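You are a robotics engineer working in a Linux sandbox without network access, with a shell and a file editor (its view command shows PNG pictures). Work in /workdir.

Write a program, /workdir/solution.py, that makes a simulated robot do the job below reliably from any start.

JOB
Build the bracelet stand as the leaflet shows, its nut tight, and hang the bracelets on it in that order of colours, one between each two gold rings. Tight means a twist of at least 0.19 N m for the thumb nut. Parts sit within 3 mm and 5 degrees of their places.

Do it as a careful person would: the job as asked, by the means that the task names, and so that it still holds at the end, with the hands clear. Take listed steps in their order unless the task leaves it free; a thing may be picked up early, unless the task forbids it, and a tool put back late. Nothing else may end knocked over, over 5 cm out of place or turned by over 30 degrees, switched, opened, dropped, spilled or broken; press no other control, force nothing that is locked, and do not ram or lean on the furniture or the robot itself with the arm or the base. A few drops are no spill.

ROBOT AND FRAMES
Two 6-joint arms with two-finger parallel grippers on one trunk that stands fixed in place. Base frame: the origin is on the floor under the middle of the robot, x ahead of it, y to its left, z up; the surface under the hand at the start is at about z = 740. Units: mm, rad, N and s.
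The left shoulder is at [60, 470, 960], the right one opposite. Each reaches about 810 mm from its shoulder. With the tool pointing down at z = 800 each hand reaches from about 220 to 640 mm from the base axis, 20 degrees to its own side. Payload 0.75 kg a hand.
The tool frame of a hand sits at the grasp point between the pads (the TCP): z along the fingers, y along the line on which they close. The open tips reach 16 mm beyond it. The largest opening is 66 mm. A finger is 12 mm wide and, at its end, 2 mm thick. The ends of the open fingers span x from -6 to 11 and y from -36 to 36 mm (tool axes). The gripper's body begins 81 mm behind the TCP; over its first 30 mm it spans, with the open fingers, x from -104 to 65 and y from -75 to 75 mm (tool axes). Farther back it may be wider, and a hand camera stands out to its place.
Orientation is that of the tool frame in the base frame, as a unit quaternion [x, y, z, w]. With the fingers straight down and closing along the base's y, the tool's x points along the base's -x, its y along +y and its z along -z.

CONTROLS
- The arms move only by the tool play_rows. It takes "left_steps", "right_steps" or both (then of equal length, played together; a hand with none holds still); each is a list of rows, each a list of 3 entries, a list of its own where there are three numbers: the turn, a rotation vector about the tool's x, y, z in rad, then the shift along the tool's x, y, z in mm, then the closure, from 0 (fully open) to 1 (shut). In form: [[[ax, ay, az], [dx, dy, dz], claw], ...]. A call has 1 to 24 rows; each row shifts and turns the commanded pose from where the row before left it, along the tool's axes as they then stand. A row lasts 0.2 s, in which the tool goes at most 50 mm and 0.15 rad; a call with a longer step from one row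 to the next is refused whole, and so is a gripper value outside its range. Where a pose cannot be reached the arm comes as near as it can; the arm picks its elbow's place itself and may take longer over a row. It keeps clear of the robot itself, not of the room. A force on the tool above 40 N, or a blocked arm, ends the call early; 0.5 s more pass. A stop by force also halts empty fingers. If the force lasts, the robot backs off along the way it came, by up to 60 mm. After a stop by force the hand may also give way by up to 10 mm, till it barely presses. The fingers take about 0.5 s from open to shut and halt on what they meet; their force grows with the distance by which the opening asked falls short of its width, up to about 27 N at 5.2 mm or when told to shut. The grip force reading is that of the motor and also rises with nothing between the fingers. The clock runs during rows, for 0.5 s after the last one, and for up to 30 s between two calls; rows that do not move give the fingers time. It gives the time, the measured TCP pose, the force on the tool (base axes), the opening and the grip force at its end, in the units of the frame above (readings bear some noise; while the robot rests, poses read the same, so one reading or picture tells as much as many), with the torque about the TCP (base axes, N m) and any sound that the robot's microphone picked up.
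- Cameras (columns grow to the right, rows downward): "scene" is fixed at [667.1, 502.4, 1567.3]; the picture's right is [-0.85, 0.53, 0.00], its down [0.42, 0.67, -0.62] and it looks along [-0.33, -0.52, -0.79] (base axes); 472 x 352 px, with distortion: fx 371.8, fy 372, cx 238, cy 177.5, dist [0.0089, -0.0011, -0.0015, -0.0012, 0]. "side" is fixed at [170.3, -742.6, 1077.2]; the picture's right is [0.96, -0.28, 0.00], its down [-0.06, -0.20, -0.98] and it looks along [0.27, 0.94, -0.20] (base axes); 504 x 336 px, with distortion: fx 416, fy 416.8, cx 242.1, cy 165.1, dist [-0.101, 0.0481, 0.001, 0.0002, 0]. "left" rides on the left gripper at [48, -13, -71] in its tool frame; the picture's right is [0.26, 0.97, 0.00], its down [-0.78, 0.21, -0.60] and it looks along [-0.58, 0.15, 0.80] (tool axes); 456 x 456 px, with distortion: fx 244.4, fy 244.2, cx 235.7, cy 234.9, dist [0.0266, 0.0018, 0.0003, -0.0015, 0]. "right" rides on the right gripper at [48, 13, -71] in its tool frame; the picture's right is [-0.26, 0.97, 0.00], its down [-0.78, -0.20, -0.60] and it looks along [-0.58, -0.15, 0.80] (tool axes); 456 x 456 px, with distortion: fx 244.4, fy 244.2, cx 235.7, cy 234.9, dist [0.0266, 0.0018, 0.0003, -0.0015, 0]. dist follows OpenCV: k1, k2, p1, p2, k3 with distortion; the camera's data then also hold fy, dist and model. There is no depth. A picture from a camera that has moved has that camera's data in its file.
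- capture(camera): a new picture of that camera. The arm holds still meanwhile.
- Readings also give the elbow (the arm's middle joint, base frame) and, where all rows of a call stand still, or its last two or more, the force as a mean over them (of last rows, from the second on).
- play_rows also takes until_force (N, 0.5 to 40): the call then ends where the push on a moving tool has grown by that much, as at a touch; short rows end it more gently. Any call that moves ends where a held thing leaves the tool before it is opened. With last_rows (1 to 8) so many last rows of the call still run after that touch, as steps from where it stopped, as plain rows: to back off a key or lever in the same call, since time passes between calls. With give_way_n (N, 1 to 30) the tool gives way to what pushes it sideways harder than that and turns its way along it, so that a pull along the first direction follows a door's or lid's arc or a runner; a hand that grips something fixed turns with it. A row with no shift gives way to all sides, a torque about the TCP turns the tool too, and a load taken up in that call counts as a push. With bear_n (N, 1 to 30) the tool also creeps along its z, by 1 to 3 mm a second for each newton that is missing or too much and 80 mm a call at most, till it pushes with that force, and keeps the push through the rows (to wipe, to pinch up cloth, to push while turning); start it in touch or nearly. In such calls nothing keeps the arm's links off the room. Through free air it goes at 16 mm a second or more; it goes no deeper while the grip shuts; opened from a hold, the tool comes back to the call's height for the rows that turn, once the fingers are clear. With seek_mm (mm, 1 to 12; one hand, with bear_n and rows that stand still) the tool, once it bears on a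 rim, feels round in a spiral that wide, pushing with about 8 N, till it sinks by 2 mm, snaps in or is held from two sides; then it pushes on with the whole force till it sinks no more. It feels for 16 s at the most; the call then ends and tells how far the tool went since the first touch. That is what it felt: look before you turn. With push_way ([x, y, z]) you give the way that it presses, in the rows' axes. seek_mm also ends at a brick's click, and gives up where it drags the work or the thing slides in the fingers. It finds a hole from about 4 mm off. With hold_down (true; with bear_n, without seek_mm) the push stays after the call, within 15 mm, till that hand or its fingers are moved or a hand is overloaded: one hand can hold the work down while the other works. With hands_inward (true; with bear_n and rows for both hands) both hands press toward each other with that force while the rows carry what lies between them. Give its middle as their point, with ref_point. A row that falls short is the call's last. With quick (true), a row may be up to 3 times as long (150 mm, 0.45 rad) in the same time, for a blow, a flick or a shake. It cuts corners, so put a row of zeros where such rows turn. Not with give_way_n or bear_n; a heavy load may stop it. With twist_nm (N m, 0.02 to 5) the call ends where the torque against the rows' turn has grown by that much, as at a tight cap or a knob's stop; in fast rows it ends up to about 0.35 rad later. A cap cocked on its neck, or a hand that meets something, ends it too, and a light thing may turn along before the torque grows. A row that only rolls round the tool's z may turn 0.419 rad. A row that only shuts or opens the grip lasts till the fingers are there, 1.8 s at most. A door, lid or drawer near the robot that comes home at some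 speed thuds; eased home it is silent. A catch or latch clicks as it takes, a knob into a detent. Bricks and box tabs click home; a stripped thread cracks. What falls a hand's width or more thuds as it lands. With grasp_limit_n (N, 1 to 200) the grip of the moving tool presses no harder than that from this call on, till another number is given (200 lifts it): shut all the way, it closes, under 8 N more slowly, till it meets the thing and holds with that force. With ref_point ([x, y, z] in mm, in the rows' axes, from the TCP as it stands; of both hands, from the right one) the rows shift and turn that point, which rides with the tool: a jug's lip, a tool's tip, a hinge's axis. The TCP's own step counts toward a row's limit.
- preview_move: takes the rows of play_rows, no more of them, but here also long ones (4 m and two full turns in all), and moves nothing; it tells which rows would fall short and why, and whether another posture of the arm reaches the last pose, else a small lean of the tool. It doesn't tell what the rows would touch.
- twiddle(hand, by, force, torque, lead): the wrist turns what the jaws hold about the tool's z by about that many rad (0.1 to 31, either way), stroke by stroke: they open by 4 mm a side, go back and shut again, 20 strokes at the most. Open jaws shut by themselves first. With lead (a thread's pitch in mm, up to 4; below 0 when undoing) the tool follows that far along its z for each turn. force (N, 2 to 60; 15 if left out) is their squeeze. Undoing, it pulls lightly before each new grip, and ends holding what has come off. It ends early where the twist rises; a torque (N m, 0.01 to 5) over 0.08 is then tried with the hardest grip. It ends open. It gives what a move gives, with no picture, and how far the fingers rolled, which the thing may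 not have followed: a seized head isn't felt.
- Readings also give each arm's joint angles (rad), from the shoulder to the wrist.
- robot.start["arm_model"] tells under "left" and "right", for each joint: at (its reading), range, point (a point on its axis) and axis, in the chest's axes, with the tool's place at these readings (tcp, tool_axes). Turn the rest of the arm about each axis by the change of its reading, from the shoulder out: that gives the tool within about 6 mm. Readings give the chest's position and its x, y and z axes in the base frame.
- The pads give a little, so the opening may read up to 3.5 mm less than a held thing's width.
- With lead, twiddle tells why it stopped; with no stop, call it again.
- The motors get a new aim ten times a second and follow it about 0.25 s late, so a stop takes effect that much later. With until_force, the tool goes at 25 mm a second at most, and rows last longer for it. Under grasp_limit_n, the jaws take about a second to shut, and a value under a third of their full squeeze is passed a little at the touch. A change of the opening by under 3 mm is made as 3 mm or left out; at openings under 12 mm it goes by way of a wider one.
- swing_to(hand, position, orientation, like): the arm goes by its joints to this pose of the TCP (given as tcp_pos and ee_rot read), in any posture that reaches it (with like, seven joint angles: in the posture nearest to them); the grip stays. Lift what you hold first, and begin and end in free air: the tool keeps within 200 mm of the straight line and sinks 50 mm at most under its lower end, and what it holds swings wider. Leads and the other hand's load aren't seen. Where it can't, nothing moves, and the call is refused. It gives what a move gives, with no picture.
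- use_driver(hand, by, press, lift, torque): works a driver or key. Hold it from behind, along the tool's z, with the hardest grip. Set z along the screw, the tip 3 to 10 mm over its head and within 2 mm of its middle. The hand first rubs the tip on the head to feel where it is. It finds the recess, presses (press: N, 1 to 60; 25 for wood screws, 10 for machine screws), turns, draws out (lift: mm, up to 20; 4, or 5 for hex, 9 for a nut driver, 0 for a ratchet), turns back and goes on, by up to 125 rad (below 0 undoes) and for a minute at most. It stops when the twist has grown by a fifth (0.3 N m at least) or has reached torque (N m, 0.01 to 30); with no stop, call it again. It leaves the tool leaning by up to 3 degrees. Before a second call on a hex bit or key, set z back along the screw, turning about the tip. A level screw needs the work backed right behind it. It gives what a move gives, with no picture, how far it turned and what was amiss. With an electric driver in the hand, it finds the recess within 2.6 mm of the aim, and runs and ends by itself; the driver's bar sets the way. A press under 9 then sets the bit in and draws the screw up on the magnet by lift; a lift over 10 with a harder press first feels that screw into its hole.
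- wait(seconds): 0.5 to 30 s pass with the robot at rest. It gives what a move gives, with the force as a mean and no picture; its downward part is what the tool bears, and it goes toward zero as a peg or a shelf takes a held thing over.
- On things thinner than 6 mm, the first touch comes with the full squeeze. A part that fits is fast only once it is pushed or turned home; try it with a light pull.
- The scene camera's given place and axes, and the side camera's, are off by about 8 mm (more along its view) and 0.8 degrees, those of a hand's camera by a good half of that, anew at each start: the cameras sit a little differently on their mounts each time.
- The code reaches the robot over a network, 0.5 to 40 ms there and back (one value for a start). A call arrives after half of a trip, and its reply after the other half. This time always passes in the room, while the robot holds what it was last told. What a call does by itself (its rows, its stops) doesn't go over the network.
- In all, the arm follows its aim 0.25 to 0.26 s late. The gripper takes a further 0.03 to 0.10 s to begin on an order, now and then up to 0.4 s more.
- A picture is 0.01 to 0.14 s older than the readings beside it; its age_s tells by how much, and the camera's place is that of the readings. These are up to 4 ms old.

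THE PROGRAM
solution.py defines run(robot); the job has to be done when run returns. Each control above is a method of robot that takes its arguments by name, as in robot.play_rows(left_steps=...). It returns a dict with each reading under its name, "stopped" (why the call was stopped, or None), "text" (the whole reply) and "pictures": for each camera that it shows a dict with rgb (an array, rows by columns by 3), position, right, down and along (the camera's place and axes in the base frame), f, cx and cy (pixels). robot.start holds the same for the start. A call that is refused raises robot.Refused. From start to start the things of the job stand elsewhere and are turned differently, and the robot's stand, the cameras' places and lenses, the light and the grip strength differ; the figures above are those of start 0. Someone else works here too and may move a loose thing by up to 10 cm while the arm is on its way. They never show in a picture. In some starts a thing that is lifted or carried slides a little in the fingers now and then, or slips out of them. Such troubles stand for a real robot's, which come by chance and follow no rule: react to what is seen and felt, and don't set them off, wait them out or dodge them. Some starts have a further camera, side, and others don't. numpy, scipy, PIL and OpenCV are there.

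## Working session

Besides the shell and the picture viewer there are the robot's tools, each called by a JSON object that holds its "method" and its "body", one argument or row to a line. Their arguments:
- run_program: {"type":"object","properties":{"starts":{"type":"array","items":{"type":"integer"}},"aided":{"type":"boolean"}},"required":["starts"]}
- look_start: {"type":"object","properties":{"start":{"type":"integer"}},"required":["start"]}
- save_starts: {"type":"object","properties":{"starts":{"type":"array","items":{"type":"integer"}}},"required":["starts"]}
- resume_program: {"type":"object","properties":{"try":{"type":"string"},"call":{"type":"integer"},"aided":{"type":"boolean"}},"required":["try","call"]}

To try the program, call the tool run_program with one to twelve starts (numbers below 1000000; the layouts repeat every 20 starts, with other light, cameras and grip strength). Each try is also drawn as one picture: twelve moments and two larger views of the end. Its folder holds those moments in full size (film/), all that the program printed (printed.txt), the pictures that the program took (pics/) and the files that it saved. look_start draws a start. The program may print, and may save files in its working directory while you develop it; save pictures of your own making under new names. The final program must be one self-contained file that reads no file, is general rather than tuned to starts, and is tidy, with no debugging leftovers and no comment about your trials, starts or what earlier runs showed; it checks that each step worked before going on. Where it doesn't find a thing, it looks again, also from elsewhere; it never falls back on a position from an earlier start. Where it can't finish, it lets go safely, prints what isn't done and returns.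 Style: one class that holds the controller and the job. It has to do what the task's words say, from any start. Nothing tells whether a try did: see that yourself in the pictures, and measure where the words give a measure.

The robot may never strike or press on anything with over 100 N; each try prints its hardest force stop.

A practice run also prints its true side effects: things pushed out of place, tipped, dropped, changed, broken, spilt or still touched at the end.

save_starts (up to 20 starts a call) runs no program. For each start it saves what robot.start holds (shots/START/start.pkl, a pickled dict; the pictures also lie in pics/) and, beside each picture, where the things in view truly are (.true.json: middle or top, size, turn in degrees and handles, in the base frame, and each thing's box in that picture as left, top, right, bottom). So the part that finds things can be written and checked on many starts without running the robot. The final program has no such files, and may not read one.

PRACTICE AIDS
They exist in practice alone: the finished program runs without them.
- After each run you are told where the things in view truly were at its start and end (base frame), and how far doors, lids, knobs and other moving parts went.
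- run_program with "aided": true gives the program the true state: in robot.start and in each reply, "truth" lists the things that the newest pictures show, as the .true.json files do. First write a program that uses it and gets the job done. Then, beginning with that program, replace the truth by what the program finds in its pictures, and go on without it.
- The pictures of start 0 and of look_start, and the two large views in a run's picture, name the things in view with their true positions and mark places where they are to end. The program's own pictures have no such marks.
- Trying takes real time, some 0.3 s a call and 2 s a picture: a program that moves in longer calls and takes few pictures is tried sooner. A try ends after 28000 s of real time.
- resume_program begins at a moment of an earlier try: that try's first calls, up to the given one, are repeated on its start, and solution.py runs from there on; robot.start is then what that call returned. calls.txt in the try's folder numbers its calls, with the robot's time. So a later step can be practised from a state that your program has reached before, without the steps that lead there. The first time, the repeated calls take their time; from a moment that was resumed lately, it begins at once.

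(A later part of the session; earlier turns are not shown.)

```bash
cd /workdir && cat src/f_job.py
```

```text
    # ------------------------------------------------------------ the steps

    def insert(self, hand, name, tool, mouth):
        """Feels a held part into its mate with light, circling touches. At the mouth they meet.

        As the wrist gives, the part creeps the way the fingers point, so it starts a bit short."""
        def above(height, aside=(0, 0)):
            return tool(pose((*aside, height)) @ mouth)

        def enters(height, free):
            """Moves the part to a height unless it is in already. Tells whether it is in."""
            if not self.progress(name):
                self.move(hand, above(height), step=3, free=free)
                self.watch(name)
            return self.progress(name)

        aside = -0.6 * above(0)[:2, 2]
        for _ in range(10):
            for _ in range(4):
                if enters(8, not self.touching[hand]) or enters(3.5, True):
                    self.say('CAUGHT', name, self.P(name, ONTO[name]))
                    return
                if norm(self.offset(name, mouth)[:2]) < 1.3:
                    break
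            self.say('HOVER', name, self.P(name, ONTO[name]), aside)
            spiral = [above(2.5 - 0.4 * k, aside + 0.12 * k * turn(0, 0, 0.9 * k)[0, :2])
                      for k in range(17)]
            self.trace(hand, spiral + [above(-5, aside)], free=False)
            self.watch(name)
            self.say('PECK', name, self.P(name, ONTO[name]))
            offset = self.offset(name, mouth)
            if offset[2] < -2 and enters(-5 - ENTERED[name], False):
                return
            self.say('NOT IN', name, self.P(name, ONTO[name]))
            aside = np.clip((aside - offset[:2]) / 2, -2, 2) + self.random.normal(size=2) * 0.3
        raise RuntimeError(f'the {name} does not go in')

    def observe(self, hand, name, tools):
        """Has the free hand watch from the side where a part meets its mate, clear of the poses
        through which the working hand will go."""
        _, target, widest, dip, distance = MOUTHS[name]
        heading = SIDE[hand] * np.clip(90 + SIDE[hand] * yaw_of(tools[0], 2), 20, widest)
        if not self.view(OTHER[hand], apply(self.where(ONTO[name]), target), heading, dip, distance,
                         but=(name, 'post', 'bar'), others=tools):
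            self.park(OTHER[hand])
            self.say('NO OBSERVER')
        self.say('OBSERVER', self.where(OTHER[hand])[:3, 3], self.where(OTHER[hand])[:3, 2] * 10)

    def bring(self, name):
        """Fetches a part and starts it onto its mate, while the free hand watches from the side.

        Gives the hand, and the function for the tool's poses."""
        hand, tool = self.fetch(name)
        course, mouth = COURSES[name], MOUTHS[name][0]
        started = self.progress(name)
        if not started:
            self.travel(hand, tool(course[0]))
            self.look(hand, name, slack=3)
        self.observe(hand, name, [tool(at) for at in course[mouth:] + course[:mouth]])
        self.watch(name, slack=3)
        if not started:
            for at in course[1:mouth]:
                self.move(hand, tool(at), step=5)
                self.watch(name)
            self.insert(hand, name, tool, course[mouth])
        return hand, tool

    def lower(self, name):
        """Takes a part down its course to its seat, and lets it go there."""
        hand, tool = self.bring(name)
        seat = COURSES[name][-1]
        for at in COURSES[name][self.progress(name):-1]:
            self.move(hand, tool(at), step=5, free=False)
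            self.watch(name)
        for push in (1, 2, 3, 3):
            self.move(hand, tool(raised(seat, -push)), step=4, free=False)
            self.watch(name)
            self.say('SEAT', name, self.P(name, ONTO[name]))
            if self.offset(name, seat)[2] < 2:
                break
        self.release(hand, name, ONTO[name])
        self.watch(name)
        self.withdraw(hand)
        self.watch(name)
        self.say('LEFT', name, self.P(name, ONTO[name]))

    def seated(self, name):
        return self.parent[name] not in HANDS and norm(self.offset(name, COURSES[name][-1])) < 3.5

    def mount(self, name):
        """Puts the post into the foot, or the sleeve or the bar onto the post."""
        if not self.seated(name):
            self.lower(name)
        if not self.seated(name):
            raise lost(name)
        self.settle(name)

    def settle(self, name):
        """From now on a part is known to be in its seat, but for the play of the joints."""
        rest = COURSES[name][-1]
        self.add(name, rest, POST_PLAY if name == 'post' else spread(0.4, 1), ONTO[name])
        if name == 'post':
            self.seats = {'post': (rest, POST_PLAY)}
        if name == 'bar':
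            lever = adjoint(inverse(rest))
            self.seats = {'bar': (self.seats['post'][0] @ rest, lever @ POST_PLAY @ lever.T),
                          'post': (inverse(rest), spread((0.5, 0.5, 0.1), (0.1, 0.1, 2)))}
            self.attach('sleeve', 'foot')
            self.add('bar', *self.seats['bar'], 'foot')
            self.add('post', *self.seats['post'], 'bar')

    def start_nut(self, name):
        """Sets the nut on its stud and gives it a first turn."""
        hand, tool = self.bring(name)
        tools = [tool(pose((0, 0, 32.5)) @ spun(-70 * share)) for share in self.eased(9)]
        self.trace(hand, tools, free=False)
        self.watch(name)
        self.release(hand, name, 'bar')
        self.withdraw(hand)
        self.watch(name)
        self.say('LEFT', name, self.P(name, ONTO[name]))
        if not self.progress(name):
            raise lost(name)

    def nut_tool(self, yaw, pitch):
        """The tool pose with the fingertips a little past the middle of the nut on its stud."""
        return pose(self.where('nut')[:3, 3]) @ pinching((0, 0, 4), yaw, pitch) @ pose((0, 0, 5.5))

    def attend_nut(self):
        """Puts the hand that can turn farthest round the nut, and has the other watch.

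        Gives that hand, the first and the last yaw of its clockwise stroke, and its pitch."""
        strokes = []
        for hand, pitch in product(HANDS, (50, 56, 62)):
            solids, first = self.obstacles(hand, but=('nut', 'post'), postures=()), None
            for yaw in range(130, -131, -5):
                tools = [self.nut_tool(yaw + 5, pitch), self.nut_tool(yaw, pitch)]
                too_far = any(stretch(hand, tool) > EASY_STRETCH for tool in tools)
                if too_far or self.merit(hand, tools, 44, solids) < 3:
                    first = None
                else:
                    first = yaw + 5 if first is None else first
                    strokes.append((hand, first, yaw, pitch))
        if not strokes:
            raise RuntimeError('no hand can get at the nut')
        hand, first, last, pitch = max(strokes, key=lambda s: min(s[1] - s[2], 115) - s[3] / 2)
        self.say('STROKE', hand, first, last, pitch)
        tools = [self.nut_tool(first + (last - first) * share, pitch)
                 for share in (0.5, 0, 0.25, 0.75, 1)]
        self.observe(hand, 'nut', tools)
        self.set_opening(hand, 44)
        self.travel(hand, behind(tools[0], 40))
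        for distance in (20, 0):
            self.watch('nut')
            self.move(hand, behind(self.nut_tool((first + last) / 2, pitch), distance), step=6)
        return hand, first, last, pitch

    def swing(self, hand, yaw, pitch, step=7.5, **options):
        """Turns a hand about the nut, by up to step degrees to a row."""
        along = self.where(hand)[:3, 2]
        now = np.array([np.arctan2(along[1], along[0]), np.arccos(-along[2])]) / DEG
        way = (yaw, pitch) - now
        tools = [self.nut_tool(*now + way * share) for share in self.eased(norm(way) / step)]
        self.trace(hand, tools, **options)

    def grip_nut(self, hand, yaw, pitch):
        """Swings the open fingers round the nut to a yaw, and shuts them."""
        height = max(self.value['nut'][2, 3] - 0.2, NUT_SEAT)
        self.add('nut', pose((0, 0, height)), spread((0.6, 0.6, 0.3), 1), 'bar')
        self.swing(hand, yaw, pitch)
        self.look(OTHER[hand], 'nut', slack=0.5)
        self.close_in(hand, 'nut', lambda: self.nut_tool(yaw, pitch))
        self.set_opening(hand, 0)
        if self.width(hand) < 15:
            raise lost('nut')

    def let_nut_go(self, hand):
        self.set_opening(hand, 44)
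        self.shake_up(hand)

    def stroke(self, hand, first, last, pitch):
        """Grips the nut, turns it and lets it go. Tells whether it withstood a tight twist."""
        self.grip_nut(hand, first, pitch)
        try:
            self.swing(hand, last, pitch, (first - last) / 15, free=False, twist_nm=TIGHT)
        except RuntimeError as stop:
            if 'torque grew' not in str(stop) and 'left the tool' not in str(stop):
                raise
        reached = 'torque grew' in str(self.reading['stopped'])
        self.let_nut_go(hand)
        return reached

    def tighten(self, name):
        """Runs the nut down in long strokes, then turns it in short, slow ones till it has twice
        withstood the twist that is asked for, or the fingers can do no more."""
        if self.parent[name] in HANDS or not self.progress(name):
            self.start_nut(name)
        self.attach(name, 'bar')
        hand, first, last, pitch = self.attend_nut()
        middle, slow, withstood = (first + last) / 2, 0, 0
        for _ in range(3000 // (first - last) + 18):
            down = self.value[name][2, 3] < NUT_SEAT + 0.6
            yaws = np.clip((first, last), middle - 30, middle + 30) if down else (first, last)
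            reached = self.stroke(hand, *yaws, pitch)
            withstood += reached and self.value[name][2, 3] < NUT_SEAT + 1
            slow += down
            self.say('stroke', reached, slow, self.P(name, 'bar')[2], self.P('bar', 'foot')[5], self.P('foot', 'board')[5], self.T())
            if withstood == 2 or slow == 18:
                break
        else:
            raise RuntimeError('the nut does not go down')
        if not withstood:
            print(f'Not done: the fingers slip on the nut before its twist reads {TIGHT} N m.')
        self.withdraw(hand)
        self.loosen('foot', FOOT_PLAY)
        self.look_over()
        self.say('FOOT', self.P('foot', 'board'), round(self.askew(), 2), self.P('bar', 'foot'), self.T())
        if self.askew() > 0.6:
            self.straighten()

    def look_over(self, *names):
        """Looks at the whole stand from both sides. Tells for each what was found."""
        target = apply(self.where('bar'), corners(10, 110, 30))
        for hand in HANDS:
            self.view(hand, target, -45 * SIDE[hand], 25, 260, but=self.shapes)
        return [self.look(hand, *names, slack=2) for hand in HANDS]

    def askew(self):
        """How far the stand leans or is twisted within the play of its joints, as the share of the
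        tolerance that this takes up at the outer bays."""
        bays = [(0, y, 0) for y in BAYS.values()]
        shifts = apply(self.value['bar'], bays) - apply(self.seats['bar'][0], bays)
        return norm(shifts, axis=1).max() / TOLERANCE[0]

    def straighten(self):
        """Takes the stand by its nut and sets it upright and square on its foot."""
        hand, first, last, pitch = self.attend_nut()
        for _ in range(3):
            self.watch('nut')
            self.say('ASKEW', round(self.askew(), 2), self.P('bar', 'foot'), self.T())
            if self.askew() < 0.6:
                break
            self.grip_nut(hand, (first + last) / 2, pitch)
            for _ in range(3):
                self.watch('nut')
                if self.askew() > 0.35:
                    upright = self.where('foot') @ self.seats['bar'][0]
                    self.move(hand, upright @ self.relative(hand, 'bar')[0], step=2, free=False)
            self.let_nut_go(hand)
        self.withdraw(hand)

    def misplaced(self, name):
        """How far a bracelet is off the middle of its bay, or off square, in tolerances."""
        skew = np.arccos(min(abs(self.relative(name, 'bar')[0][1, 1]), 1)) / DEG
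        return max(np.divide((norm(self.offset(name, COURSES[name][-1])), skew), TOLERANCE))

    def thread(self, name):
        """Leads a bracelet along the bar to its bay, and lets it down there."""
        hand, tool = self.fetch(name)
        course = COURSES[name]
        started = self.progress(name)
        if not started:
            self.travel(hand, tool(course[0]))
        low = raised(course[-1], 1.5)
        for at in course[max(started, 1):-1] + [low]:
            self.look(hand, name, slack=2)
            self.move(hand, tool(at), step=5)
        self.close_in(hand, name, lambda: tool(low), within=1)
        self.release(hand, name, 'bar')
        self.withdraw(hand)
        seen = self.look(hand, name, slack=3)[name]
        self.say('HUNG', name, seen, self.offset(name, course[-1]), self.skew(name), self.P('bar', 'foot')[5], self.T(name))
        if not seen:
            raise lost(name)
        if norm(self.offset(name, course[-1])) > 8:
            raise RuntimeError(f'the {name} bracelet does not hang in its bay')

    def hang(self, name):
        """Hangs a bracelet in its bay, and takes it again if it is not in the middle of it."""
        for _ in range(3):
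            self.thread(name)
            if self.misplaced(name) < 0.75:
                return

    def faults(self):
        """The parts of the finished stand that are out of place."""
        looks = self.look_over(*BAYS)
        for name in BAYS:
            if all(found[name] is False for found in looks):
                raise lost(name)
        self.say('CHECK', self.P('bar', 'foot'), [(self.offset(name, COURSES[name][-1]).round(1).tolist(), self.skew(name)) for name in BAYS])
        errors = {**{name: self.misplaced(name) for name in BAYS}, 'bar': self.askew()}
        return [name for name, error in errors.items() if error > 0.9]

    def check(self, _):
        """Puts right what has shifted on the finished stand."""
        faults = self.faults()
        for _ in range(2):
            for name in faults:
                if name in BAYS:
                    self.thread(name)
                else:
                    self.straighten()
            faults = faults and self.faults()
        if faults:
            print(f'Not done: these are not quite in their places: {", ".join(faults)}.')

    # ------------------------------------------------------------ seeing it through

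    def clear_off(self):
        """Opens the empty hands, draws them back from whatever is near, and parks them."""
        empty = [hand for hand in HANDS if not self.held(hand)]
        for hand in empty:
            self.set_opening(hand, max(self.opening[hand], self.width(hand) + 20))
            if self.room(hand, self.joints(hand), self.obstacles(hand)) < 15:
                with suppress(RuntimeError):
                    self.withdraw(hand)
        for hand in empty:
            with suppress(RuntimeError):
                self.park(hand)

    def recover(self, missing):
        """Takes stock after a mishap: of what the hands hold, and of the missing thing, if any.

        A part that gives trouble again while on its mate is let go there, to be taken afresh."""
        self.clear_off()
        for hand in HANDS:
            for name in self.held(hand):
                self.look(hand, name, slack=3)
                self.refit(name)
                if len(self.troubles) > 1 and self.progress(name):
                    self.let_go()
                    missing = name
        if missing in ('board', 'foot'):
            self.find_base(missing, self.value[missing])
        elif missing and self.parent[missing] not in HANDS:
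            self.search(missing)

    def persist(self, step, name):
        """Tries a step till it has worked, with a new look at things after each mishap."""
        self.troubles = []
        while len(self.troubles) < 8:
            try:
                if self.troubles:
                    self.recover(getattr(self.troubles[-1], 'missing', None))
                for part in self.done + [name]:
                    if part in COURSES and part not in self.shapes:
                        self.search(part)
                step(name)
                return
            except Exception as trouble:
                print(f'Mishap: {trouble}.')
                self.troubles.append(trouble)
                self.say('TROUBLE', name, trouble, [f.name + ':' + str(f.lineno) for f in traceback.extract_tb(trouble.__traceback__)][1:])
                self.mark(f'trouble_{name}{len(self.troubles)}')
        raise RuntimeError(self.troubles[-1])

    def let_go(self):
        """Empties the hands without dropping anything, and takes them clear."""
        for hand in HANDS:
            for name in self.held(hand):
                with suppress(RuntimeError):
                    if self.progress(name):
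                        self.release(hand, name, ONTO[name])
                    else:
                        self.clear_off()
                        self.put_down(name)
        with suppress(RuntimeError):
            self.clear_off()

    def work(self):
        """Does the job in the leaflet's order."""
        steps = [(self.survey, 'board', 'finding the parts'),
                 (self.mount, 'post', 'putting the post into the foot'),
                 (self.mount, 'sleeve', 'sliding the sleeve down the post'),
                 (self.mount, 'bar', 'setting the bar on the post'),
                 (self.tighten, 'nut', 'screwing the nut tight'),
                 *[(self.hang, name, f'hanging the {name} bracelet') for name in BAYS],
                 (self.check, 'foot', 'looking the stand over')]
        try:
            for step, name, _ in steps[len(self.done):]:
                self.persist(step, name)
                self.done.append(name)
                self.mark(name)
        except RuntimeError as trouble:
            left = ', '.join(words for _, _, words in steps[len(self.done):])
            print(f'Stopped: {trouble}. Not done: {left}.')
        self.let_go()
```

```bash
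cd /workdir && cat dev/ed.py && cat dev/rp2.py && cat dev/rp3.py && cat dev/rp4.py && cat dev/b.sh && ls dev && ls runs && cat dev/x_bar.py
```

```text
A='/workdir/src/a_geometry.py'; B='/workdir/src/b_pictures.py'; C='/workdir/src/c_core.py'; D='/workdir/src/d_find.py'; H='/workdir/src/e_hands.py'; J='/workdir/src/f_job.py'
def sub(path, old, new):
    s=open(path).read(); assert s.count(old)==1,(path,old[:60],s.count(old)); open(path,'w').write(s.replace(old,new))
def cut(path, first, after, new):
    s=open(path).read(); assert s.count(first)==1,(first,s.count(first)); a=s.index(first); b=s.index(after,a+1) if after else len(s); open(path,'w').write(s[:a]+new+s[b:])
from rp import *
st=pickle.load(open('/workdir/runs/069_start241/start.pkl','rb'))
def fresh():
    b,pic=restore('/workdir/runs/069_start241/p073.pkl'); b.flush=lambda:0; b.note=lambda *a:0; b.robot=SimpleNamespace(start=st); return b
def pairs(ns): return [x for n in ns for x in (('%d_left'%n,.5,1),('%d_right'%(n+1),.5,0))]
first=[('170_left',1,1),('172_left',3,1),('174_left',3,1),('178_left',3,0),('179_right',3,2)]+pairs((181,185,188,191,194,197,200,204))
lost_=pairs([207])+[('213_left',3,1),('215_left',3,1),('219_left',3,0),('220_right',3,2),('225_left',3,0),('227_left',3,1),('231_left',3,0),('232_right',3,2),('236_left',3,0),('239_left',3,1),('242_left',3,0),('243_right',3,2)]
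second=[('287_left',3,4),('290_left',3,1),('295_left',3,0),('296_right',3,4)]+pairs((298,301,304))
def play(b,seq,loud=True,ims=None):
  for f,slack,calls in seq:
    if f=='207_left': b.shake_up('left')
    h=feed(b,st,'068_start241',f,calls); r=b.look(h,'bar',slack=slack); fits=dict(b.fits)
    if loud: print(f,r['bar'],b.P('bar','post'),'sd',np.sqrt(np.diag(b.doubt('bar','post')))[:3],'post',b.P('post','foot')[3:5],' '.join('%s:%.2f/%d/%.0f'%(n[:3],f.share,f.count,getattr(f,'surprise',0)) for n,f in fits.items() if f))
    if ims is not None: ims[f]=overlay(b,b.picture,list(fits.items()))
def calib(b):
    for h in HANDS: print(h,'mount',b.value[h+' camera'][:3,3],'zero',b.value[h+' zero']/DEG,'sag',b.value[h+' sag']/DEG)
    print('foot',b.P('foot','board'))
if __name__=='__main__':
  for pre in ([],first,first+lost_):
    b=fresh(); held=b.value['bar']; play(b,pre,False); calib(b)
    for h in HANDS: b.fade(h+' sway',0,None,SWAY)
    b.add('bar',held,spread(3,5),'left'); b.fade('post',0,*b.seats['post']); ims={}; play(b,second,ims=ims); print()
  cv2.imwrite('/workdir/v/a.png',np.hstack([ims['304_left'],ims['305_right']])[...,::-1])
from rp2 import *
def curve(b):
    own=b.value['bar']; m=b.memory(); out=[]
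    for a in range(-30,31,5):
        b.add('bar',own@pose(axes=turn(0,a*DEG,0)),b.leeway('bar',3)+spread(1,1),'left'); f=b.fit(b.picture,'bar',0)
        r=between(b.relative('left',b.picture['camera'])[0]@own,f.pose)[4]/DEG
        out.append('%d>%.0f:%.2f'%(a,r,f.share*f.count**.3)); b.recall(m)
    print(b.picture['camera'][:5],' '.join(out))
b=fresh(); held=b.value['bar']; play(b,first[:4],False); curve(b); play(b,first[4:5]); curve(b)
for h in HANDS: b.fade(h+' sway',0,None,SWAY)
b.add('bar',held,spread(3,.3),'left'); ims={}; play(b,second[:3],False,ims); curve(b); play(b,second[3:4],ims=ims); curve(b)
cv2.imwrite('/workdir/v/a.png',np.hstack([ims['295_left'][400:850,200:650],ims['296_right'][150:600,280:780]])[...,::-1])
from rp2 import *
import re
n=int(re.findall(r'pic (\d+)',open('/workdir/runs/069_start241/log.txt').read().split('PICK sleeve')[1])[0])
b,pic=restore('/workdir/runs/069_start241/p%03d.pkl'%n); b.flush=lambda:0; b.note=lambda *a:0; ims=[]
for f in '098_left 100_left 103_left 105_left 107_left'.split():
    h=feed(b,st,'068_start241',f,1)
    if f=='105_left': b.reading['left_gripper_width']=31.5; b.attach('sleeve','left'); b.loosen('sleeve',spread(1,3))
    b.look(h,'sleeve',slack=3); g=b.gaps(h,b.joints(h),gather([(SHAPES['bar'],b.where('bar'),0)]))
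    print(f,b.where(h)[:3,3],b.where(h)[:3,2]*10,'gaps to bar',g,'all',b.gaps(h,b.joints(h),b.obstacles(h,but=('sleeve',))),' '.join('%s:%.2f/%d'%(n[:3],f.share,f.count) for n,f in dict(b.fits).items() if f))
    ims.append(overlay(b,b.picture,list(dict(b.fits).items())+[('bar',None)])[150:600,:600])
cv2.imwrite('/workdir/v/a.png',np.hstack([ims[0],ims[2],ims[4]])[...,::-1])
#!/bin/sh
# b.sh experiment.py : builds solution.py from the sources, the debug class and an experiment
cd /workdir
cat src/a_*.py src/b_*.py src/c_*.py $(ls src/[d-y]_*.py 2>/dev/null) dev/debug.py > dev/core.py
[ -n "$1" ] && cat dev/core.py dev/$1 > solution.py
exit 0
at3.pkl
b.sh
bev.py
carry.py
core.py
debug.py
drops.py
dry.py
dsum.py
e1.py
e2.py
e3.py
e4.py
ed.py
f1.py
f2.py
f3.py
fg.py
fg2.py
fg3.py
final.py
fit0.py
fv.py
g1.py
g2.py
g3.py
g4.py
gl.py
gs.py
hunt.py
kin.py
lagfit.py
lg.sh
me.py
mont.py
oor.py
pk.py
pk2.py
pm.py
prep.py
pv.py
rounds.py
rp.py
rp2.py
rp3.py
rp4.py
t1.py
t10.py
t11.py
t12.py
t13.py
t14.py
t15.py
t16.py
t17.py
t18.py
t19.py
t2.py
t3.py
t4.py
t5.py
t6.py
t7.py
t8.py
t9.py
vis0.py
x2.py
x_all.py
x_bar.py
x_br.py
x_cap.py
x_clumsy.py
x_drop.py
x_full.py
x_go.py
x_nut.py
x_post.py
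x_prev.py
x_r.py
x_res.py
x_sl.py
x_st.py
x_sv.py
x_tight.py
x_tq.py
xlib.py
zones.py
zoom.py
003_start3
004_start3
004_start6
005_start3
006_start3
007_start3
008_start3
008_start6
009_start3
010_start3
011_start3
012_start3
013_start3
014_start3
015_start3
016_start3
017_start3
018_start3
019_start16
020_start16
021_start3
022_start3
023_start3
024_start3
025_start3
026_start3
027_start3
028_start3
029_start16
029_start3
030_start0
030_start1
030_start16
030_start3
031_start3
032_start3
034_start0
034_start1
034_start16
034_start3
035_start10
035_start11
035_start12
035_start13
035_start14
035_start2
035_start4
035_start5
035_start6
035_start7
035_start8
035_start9
036_start4
037_start15
037_start17
037_start18
037_start19
037_start20
037_start21
037_start23
037_start27
037_start28
037_start29
037_start32
037_start36
038_start22
038_start23
038_start25
038_start26
038_start28
038_start31
038_start33
038_start36
040_start0
040_start1
040_start11
040_start12
040_start18
040_start3
040_start5
040_start7
040_start8
040_start9
041_start41
041_start46
041_start48
041_start50
042_start0
042_start1
042_start10
042_start2
042_start3
042_start6
042_start7
042_start9
044_start0
045_start3
047_start2
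048_start15
049_start52
049_start53
049_start54
049_start55
049_start56
049_start57
049_start58
049_start59
049_start61
049_start62
049_start66
049_start69
050_start66
051_start66
052_start66
053_start55
054_start60
054_start63
054_start64
054_start65
054_start67
054_start68
054_start70
054_start71
054_start72
054_start74
054_start76
054_start77
056_start65
057_start73
057_start75
057_start78
057_start79
057_start80
057_start81
057_start82
057_start83
057_start84
057_start85
057_start86
057_start87
058_start101
058_start106
058_start107
058_start88
058_start89
058_start90
058_start91
058_start92
058_start94
058_start96
058_start97
058_start98
059_start101
059_start91
059_start92
059_start96
062_start101
063_start101
064_start101
064_start17
064_start41
064_start56
064_start65
064_start91
064_start92
064_start96
065_start200
065_start201
065_start202
065_start203
065_start204
065_start205
065_start206
065_start207
065_start208
065_start209
065_start210
065_start216
066_start220
066_start221
066_start222
066_start223
066_start224
066_start225
066_start226
066_start227
066_start228
066_start229
066_start230
066_start231
067_start221
067_start41
068_start232
068_start233
068_start234
068_start235
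068_start236
068_start237
068_start238
068_start239
068_start241
068_start245
068_start256
068_start261
069_start241
class Short(Debug):
    def tighten(s,name): raise Enough('bar done')
def run(robot): trial(Short(robot),lambda b:b.work())
```

```bash
cd /workdir && cat src/b_pictures.py
```

```text
# ---------------------------------------------------------------- pictures

QUARTER_TURN = np.float32([[0, 1], [-1, 0]])


def camera_pose(picture):
    axes = np.array([picture['right'], picture['down'], picture['along']]).T
    return pose(picture['position'], Rotation.from_matrix(axes).as_matrix())


def project(picture, points):
    """The pixels of points given in the camera's axes."""
    x, y = np.moveaxis(points[..., :2] / np.maximum(points[..., 2:], 1e-3), -1, 0)
    k1, k2, p1, p2, k3 = picture['dist']
    r2 = np.minimum(x * x + y * y, 2.5)
    scale = 1 + r2 * (k1 + r2 * (k2 + r2 * k3))
    u = x * scale + 2 * p1 * x * y + p2 * (r2 + 2 * x * x)
    v = y * scale + 2 * p2 * x * y + p1 * (r2 + 2 * y * y)
    return np.stack([picture['f'] * u + picture['cx'], picture['fy'] * v + picture['cy']], -1)


def in_view(picture, points, border=4):
    size = np.array(picture['rgb'].shape[1::-1])
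    pixels = project(picture, points)
    return (points[..., 2] > 15) & np.all((pixels > border) & (pixels < size - 1 - border), -1)


def pick(image, pixels):
    """The values of an image at a grid of pixels."""
    pixels = pixels.astype(np.float32)
    return cv2.remap(image, pixels[..., 0], pixels[..., 1], cv2.INTER_LINEAR,
                     borderMode=cv2.BORDER_REPLICATE)


def hue(colour):
    return cv2.cvtColor(np.float32([[colour]]), cv2.COLOR_RGB2HSV)[0, 0, 0]


def hue_gap(a, b):
    return abs((a - b + 180) % 360 - 180)


def goldness(picture):
    """How golden each pixel is, from 0 to 1."""
    red, green, blue = np.moveaxis(np.log(cv2.GaussianBlur(picture['rgb'], (0, 0), 0.8) + 8.), 2, 0)
    glare = np.clip((green - 5.4) / 0.15, 0, 1)
    return (np.clip((2.5 + 3 * glare) * (green - blue) - 0.6 + 0.3 * glare, 0, 1)
            * (red > green - 0.05) * (red - green < 0.9 * (green - blue)))


def likeness(picture, name):
    """How well each pixel's colour suits a part, from 0 to 1."""
    if name not in HUES:
        return goldness(picture) * (name in GOLDEN)
    smooth = cv2.GaussianBlur(picture['rgb'].astype(np.float32) + 8, (0, 0), 0.8)
    hues, saturation, _ = cv2.split(cv2.cvtColor(smooth, cv2.COLOR_RGB2HSV))
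    off = hue_gap(hues, HUES[name]) / (11 if HUES[name] < 60 else 18)
    return np.clip(2 - off, 0, 1) * np.clip(5 * saturation - 1.5, 0, 1)


def contour(picture, thing, eye, spacing):
    """Points along a shape's edges and outlines as seen from the eye, about spacing pixels apart.

    Also gives their tangents and the number of the line that each lies on."""
    lines = [thing.edges]
    for a, b, radius in thing.rods:
        axis = unit(b - a)
        out = eye - a - axis * ((eye - a) @ axis)
        ratio = min(radius / norm(out), 1)
        for side in (1, -1):
            way = ratio * unit(out) + side * np.sqrt(1 - ratio ** 2) * np.cross(axis, unit(out))
            lines.append([(a + radius * way, b + radius * way)])
    lines = np.concatenate(lines)
    rays = unit(lines - eye)
    counts = (norm(rays[:, 0] - rays[:, 1], axis=1) * picture['f'] / spacing + 0.5).astype(int)
    line = np.repeat(np.arange(len(lines)), counts)
    share = (np.arange(len(line)) - np.repeat(np.cumsum(counts) - counts, counts) + 1)
    along = (lines[:, 1] - lines[:, 0])[line]
    points, tangents = lines[line, 0] + along * (share / (counts[line] + 1))[:, None], unit(along)
    if len(thing.beads):
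        sight = unit(eye - thing.beads)[:, None]
        across = unit(np.cross(sight, (0.3, 0.1, 0.9)))
        ring = circle(1, 2, 0, 10)
        out = ring[:, :1] * across + ring[:, 1:2] * np.cross(sight, across)
        points = (thing.beads[:, None] + BEAD_RADIUS * out).reshape(-1, 3)
        tangents = np.cross(sight, out).reshape(-1, 3)
        line = np.repeat(np.arange(len(thing.beads)), len(ring))
    return points, tangents, line


def image_motion(picture, at, points, tangents):
    """Pixels and normals of contour points of a thing whose pose in the camera is at, and how
    the pixels move with that pose."""
    seen = apply(at, points)
    pixels = project(picture, seen)
    along = unit(project(picture, apply(at, points + 0.1 * tangents)) - pixels)
    slopes = np.concatenate([np.broadcast_to(np.eye(2), (len(seen), 2, 2)),
                             -seen[:, :2, None] / seen[:, 2:, None]], axis=2)
    slopes = slopes * picture['f'] / seen[:, 2:, None] @ at[:3, :3]
    jacobian = np.concatenate([slopes, np.cross(points[:, None], slopes)], axis=2)
    return pixels, along @ QUARTER_TURN, jacobian


def edge_strength(picture, level):
    """Edge strength above its surroundings, for eight normals, at 1 / 2 ** level of full size and
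    with a border of zeros."""
    if 'strength' not in picture:
        image = cv2.GaussianBlur(np.log(picture['rgb'].astype(np.float32) + 15), (0, 0), 0.7)
        dx, dy = (cv2.Sobel(image, -1, *order, scale=1 / 8) for order in ((1, 0), (0, 1)))
        xx, xy, yy = (cv2.transform(a, np.ones((1, 3))) for a in (dx * dx, dx * dy, dy * dy))
        size = np.sqrt(xx + yy) + 1e-6
        size = picture.get('unknown', 1) / (size + 0.03 + cv2.GaussianBlur(size, (0, 0), 4)) / size
        maps = [np.maximum((xx - yy) * np.cos(a) + 2 * xy * np.sin(a), 0) * size
                for a in np.arange(8, dtype=np.float32) * np.float32(np.pi / 4)]
        pyramid = [cv2.GaussianBlur(np.dstack(maps), (0, 0), 0.7)]
        for _ in range(3):
            pyramid.append(cv2.pyrDown(pyramid[-1]))
        border = ((1, 1), (1, 1), (0, 0))
        picture['strength'] = [np.pad(a - cv2.blur(a, (11, 11)), border) * 1.6 ** k
                               for k, a in enumerate(pyramid)]
    return picture['strength'][level]


def strength_at(picture, level, pixels, normals):
    """The strength of edges with these normals at these pixels."""
    strength = edge_strength(picture, level)
    bins = np.rint(np.arctan2(normals[..., 1], normals[..., 0]) * 8 / np.pi).astype(int) % 8
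    u, v = (np.clip(pixels[..., k] / 2 ** level + 1.5, 0, strength.shape[1 - k] - 1).astype(int)
            for k in (0, 1))
    return strength[v, u, bins]


def rough_fit(picture, at, covariance, points, tangents, random):
    """Searches the poses that the covariance allows for those whose contour lies on edges."""
    pixels, normals, jacobian = image_motion(picture, at, points, tangents)
    moves = (jacobian @ np.linalg.cholesky(covariance)).reshape(-1, 6)
    _, sizes, modes = np.linalg.svd(moves / np.sqrt(len(points)), full_matrices=False)
    blur, tried = max(norm(sizes), 1.), random.normal(size=(2000, 6)) * 1.3 * (sizes > 0.4)
    while True:
        blur *= 0.6
        level = int(np.clip(np.log2(blur / 1.2), 0, 3))
        shifted = pixels + (tried @ modes @ moves.T).reshape(len(tried), -1, 2)
        score = strength_at(picture, level, shifted, normals).mean(1) - 0.001 * (tried ** 2).sum(1)
        best = tried[np.argsort(-score)[:40]]
        if blur < 0.5:
            return at @ motion(np.linalg.cholesky(covariance) @ (best[:5].mean(0) @ modes))
        jitter = np.minimum(0.45 * blur / (sizes + 1e-9), 0.7) * (sizes > 0.4)
        varied = np.repeat(best, 20, axis=0) + random.normal(size=(800, 6)) * jitter
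        tried = np.vstack([best, varied])


def find_edges(picture, pixels, normals, reach):
    """Looks along each normal for the likeliest edge within reach: its pixel and its weight."""
    if 'linear' not in picture:
        picture['linear'] = (picture['rgb'].astype(np.float32) / 255) ** 2.2
    steps = np.arange(-reach - 2, reach + 2.1, 0.25)
    line = pixels[:, None] + normals[:, None] * steps[:, None]
    along = (normals @ QUARTER_TURN)[:, None]
    profile = sum(pick(picture['linear'], line + k * along) for k in (-1, 0, 1)) / 3
    slope = 4 * norm(gaussian_filter1d(profile, 2, axis=1, order=1), axis=2)
    before, here, after = slope[:, :-2], slope[:, 1:-1], slope[:, 2:]
    steps = steps[1:-1]
    score = ((here >= before) & (here > after) & (abs(steps) <= reach)) * np.sqrt(here) \
        * np.exp(-0.5 * (steps / (0.6 * reach)) ** 2)
    index = np.arange(len(pixels)), score.argmax(1)
    a, b, c = before[index], here[index], after[index]
    found = steps[index[1]] + 0.125 * np.clip((a - c) / (a - 2 * b + c - 1e-12), -1, 1)
    contrast = b / (norm(profile.mean(1), axis=1) + 0.02) * (score[index] > 0)
    return pixels + normals * found[:, None], np.clip((contrast - 0.05) / 0.15, 0, 1)


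def distinctness(pixels, normals, points, line):
    """How much each contour point counts. Lines that fall together in the picture count as one."""
    i, j = KDTree(pixels).query_pairs(4, output_type='ndarray').T
    close = (abs(((pixels[i] - pixels[j]) * normals[i]).sum(1)) < 2) \
        & (abs((normals[i] * normals[j]).sum(1)) > 0.9)
    own = (line[i] == line[j]) | (norm(points[i] - points[j], axis=1) < 2.5)
    same, total = (1 + np.bincount(np.r_[i[some], j[some]], minlength=len(pixels))
                   for some in (close & own, close))
    return same / total


def fine_fit(picture, at, prior, covariance, points, tangents, line):
    """Fits a pose to the edges near its contour.

    Gives the pose, the information and the gradient about the prior, and how many points fitted."""
    stiffness = np.linalg.inv(covariance)
    crowd = np.bincount(line)[line]
    for reach, tolerance in ((3, 1.5), (2.5, 0.9), (2, 0.6), (2, 0.6)):
        pixels, normals, jacobian = image_motion(picture, at, points, tangents)
        found, weights = find_edges(picture, pixels, normals, reach)
        counts = distinctness(pixels, normals, points, line)
        for _ in range(3):
            pixels, normals, jacobian = image_motion(picture, at, points, tangents)
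            rows = np.einsum('nc,nck->nk', normals, jacobian)
            bias = 0.2 ** 2 + (0.12 * norm(rows[:, :3], axis=1)) ** 2
            errors = ((found - pixels) * normals).sum(1)
            agrees = counts * weights / (1 + errors ** 2 / (tolerance ** 2 + bias)) ** 1.5
            weighted = rows.T * agrees * counts / (0.3 ** 2 + bias * (1 + crowd / 2))
            information, offset = weighted @ rows, between(prior, at)
            gradient = weighted @ errors + information @ offset
            at = at @ motion(np.linalg.solve(information + stiffness,
                                             weighted @ errors - stiffness @ offset))
    return SimpleNamespace(pose=at, information=information, gradient=gradient,
                           lasting=lasting_doubt(at, points), strain=offset @ stiffness @ offset,
                           share=agrees.sum() / counts.sum(), count=agrees.sum(),
                           points=counts.sum())


def lasting_doubt(at, points):
    """The covariance of what a fit gets wrong however many points it has: above all the distance
    of a thing, which it takes from its size, and the tilt of a small one."""
    centre, size = points.mean(0), norm(points.std(0))
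    sight, lever = centre - inverse(at)[:3, 3], adjoint(pose(centre))
    along, tilt = np.outer(unit(sight), unit(sight)), min(3.2 / size, 0.3) ** 2
    doubt = spread(0.12, 0.1)
    doubt[:3, :3] += along * (0.025 * norm(sight)) ** 2
    doubt[3:, 3:] += (np.eye(3) - 0.93 * along) * tilt ** 2
    return lever @ doubt @ lever.T


def aspects(picture, thing, ways, count=48):
    """Some points and tangents of the contour that a shape shows toward each of the ways."""
    solids, found = gather([(thing, np.eye(4), -0.35)]), []
    for eye in thing.middle + 260 * ways:
        points, tangents, _ = contour(picture, thing, eye, 2)
        seen = np.flatnonzero(~hidden(eye, points, solids))
        seen = seen[np.linspace(0, len(seen) - 1, count).astype(int)]
        found.append((points[seen] - thing.middle, tangents[seen]))
    return np.float32(found)


def pose_rater(name, pictures, random):
    """A function that rates many poses of a part, each its axes and its middle on the board, by
    the edges and colours in several pictures. Level 0 is the sharpest."""
    thing, ways = SHAPES[name], unit(random.normal(size=(200, 3)))
    contours = aspects(pictures[0], thing, ways)
    body = np.float32(random.permutation(thing.points)[:24] - thing.middle)
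    colours = [[cv2.GaussianBlur(likeness(picture, name) * picture['unknown'], (0, 0), blur)
                for blur in (0.7, 1.4, 2.8)] for picture in pictures]

    def rate_one(picture, colour, axes, middles, level):
        axes = np.float32(axes.transpose(0, 2, 1) @ picture['eye'][:3, :3])
        middles = np.float32(apply(inverse(picture['eye']), middles))[:, None]
        shown = contours[(-(axes * middles).sum(2) @ ways.T).argmax(1)]
        points, tangents = shown[:, 0] @ axes + middles, shown[:, 1] @ axes
        along = tangents[..., :2] * points[..., 2:] - points[..., :2] * tangents[..., 2:]
        edges = strength_at(picture, level, project(picture, points), along @ QUARTER_TURN)
        filled = pick(colour[level], project(picture, body @ axes + middles))
        return np.sqrt(np.maximum(edges.mean(1) + 0.2 * filled.mean(1), 0) + 0.02)

    return lambda *poses: np.mean([rate_one(*view, *poses) for view in zip(pictures, colours)], 0)


def hunt(name, pictures, place, scatter, random):
    """Searches every way in which a part may lie round a place on the board.

    Gives the poses that suit the pictures, the best first."""
    thing, rate, count = SHAPES[name], pose_rater(name, pictures, random), 10000
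    hull = thing.points[ConvexHull(thing.points).vertices] - thing.middle
    faces, flips = Rotation.create_group('O'), Rotation.create_group('D2')
    starts = []

    def highest(middles):
        return np.where(board_edge(middles[:, 0], middles[:, 1]) > 5, TABLE, RACK_TOP)

    for _ in range(scatter // 3):
        tilts = random.normal(size=(count, 3)) * random.uniform(0, 0.7, (count, 1)) ** 2
        axes = (Rotation.from_rotvec(UP * random.uniform(0, 2 * np.pi, (count, 1)))
                * Rotation.from_rotvec(tilts) * faces[random.integers(24, size=count)]).as_matrix()
        places = place + random.normal(size=(count, 2)) * scatter
        ground = random.uniform(TABLE, highest(places))
        middles = np.c_[places, ground - (axes[:, 2] @ hull.T).min(1)]
        best = np.argsort(-rate(axes, middles, 2))[:150]
        starts.append((axes[best], middles[best]))
    axes, middles = map(np.concatenate, zip(*starts))
    levers = np.sqrt(hull.var(0).sum() - hull.var(0))
    for size in np.geomspace(6, 0.5, 16):
        level, count = int(np.clip(np.log2(size / 0.65), 0, 2)), len(axes)
        ratings = rate(axes, middles, level)
        for step in range(24):
            twists, shifts = random.normal(size=(2, count, 3)) * random.uniform(0, size, (count, 1))
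            turns = Rotation.from_rotvec(twists / levers)
            if step % 3 == 0:
                turns = flips[random.integers(4, size=count)]
                shifts = random.normal(size=(count, 1)) * (levers == levers.min()) * thing.size / 8
            tried = axes @ turns.as_matrix(), middles + (axes * shifts[:, None]).sum(2)
            new, bottom = rate(*tried, level), tried[1][:, 2] + (tried[0][:, 2] @ hull.T).min(1)
            better = (new > ratings) & (TABLE - 4 < bottom) & (bottom < highest(tried[1]) + 8)
            for old, changed in zip((axes, middles, ratings), (*tried, new)):
                old[better] = changed[better]
        best = np.argsort(-ratings)[:max(count * 3 // 4, 60)]
        axes, middles = axes[best], middles[best]
    distinct = np.sort(np.unique(np.round(middles / 12), axis=0, return_index=True)[1])
    return [pose(middles[k], axes[k]) @ pose(-thing.middle) for k in distinct]
```

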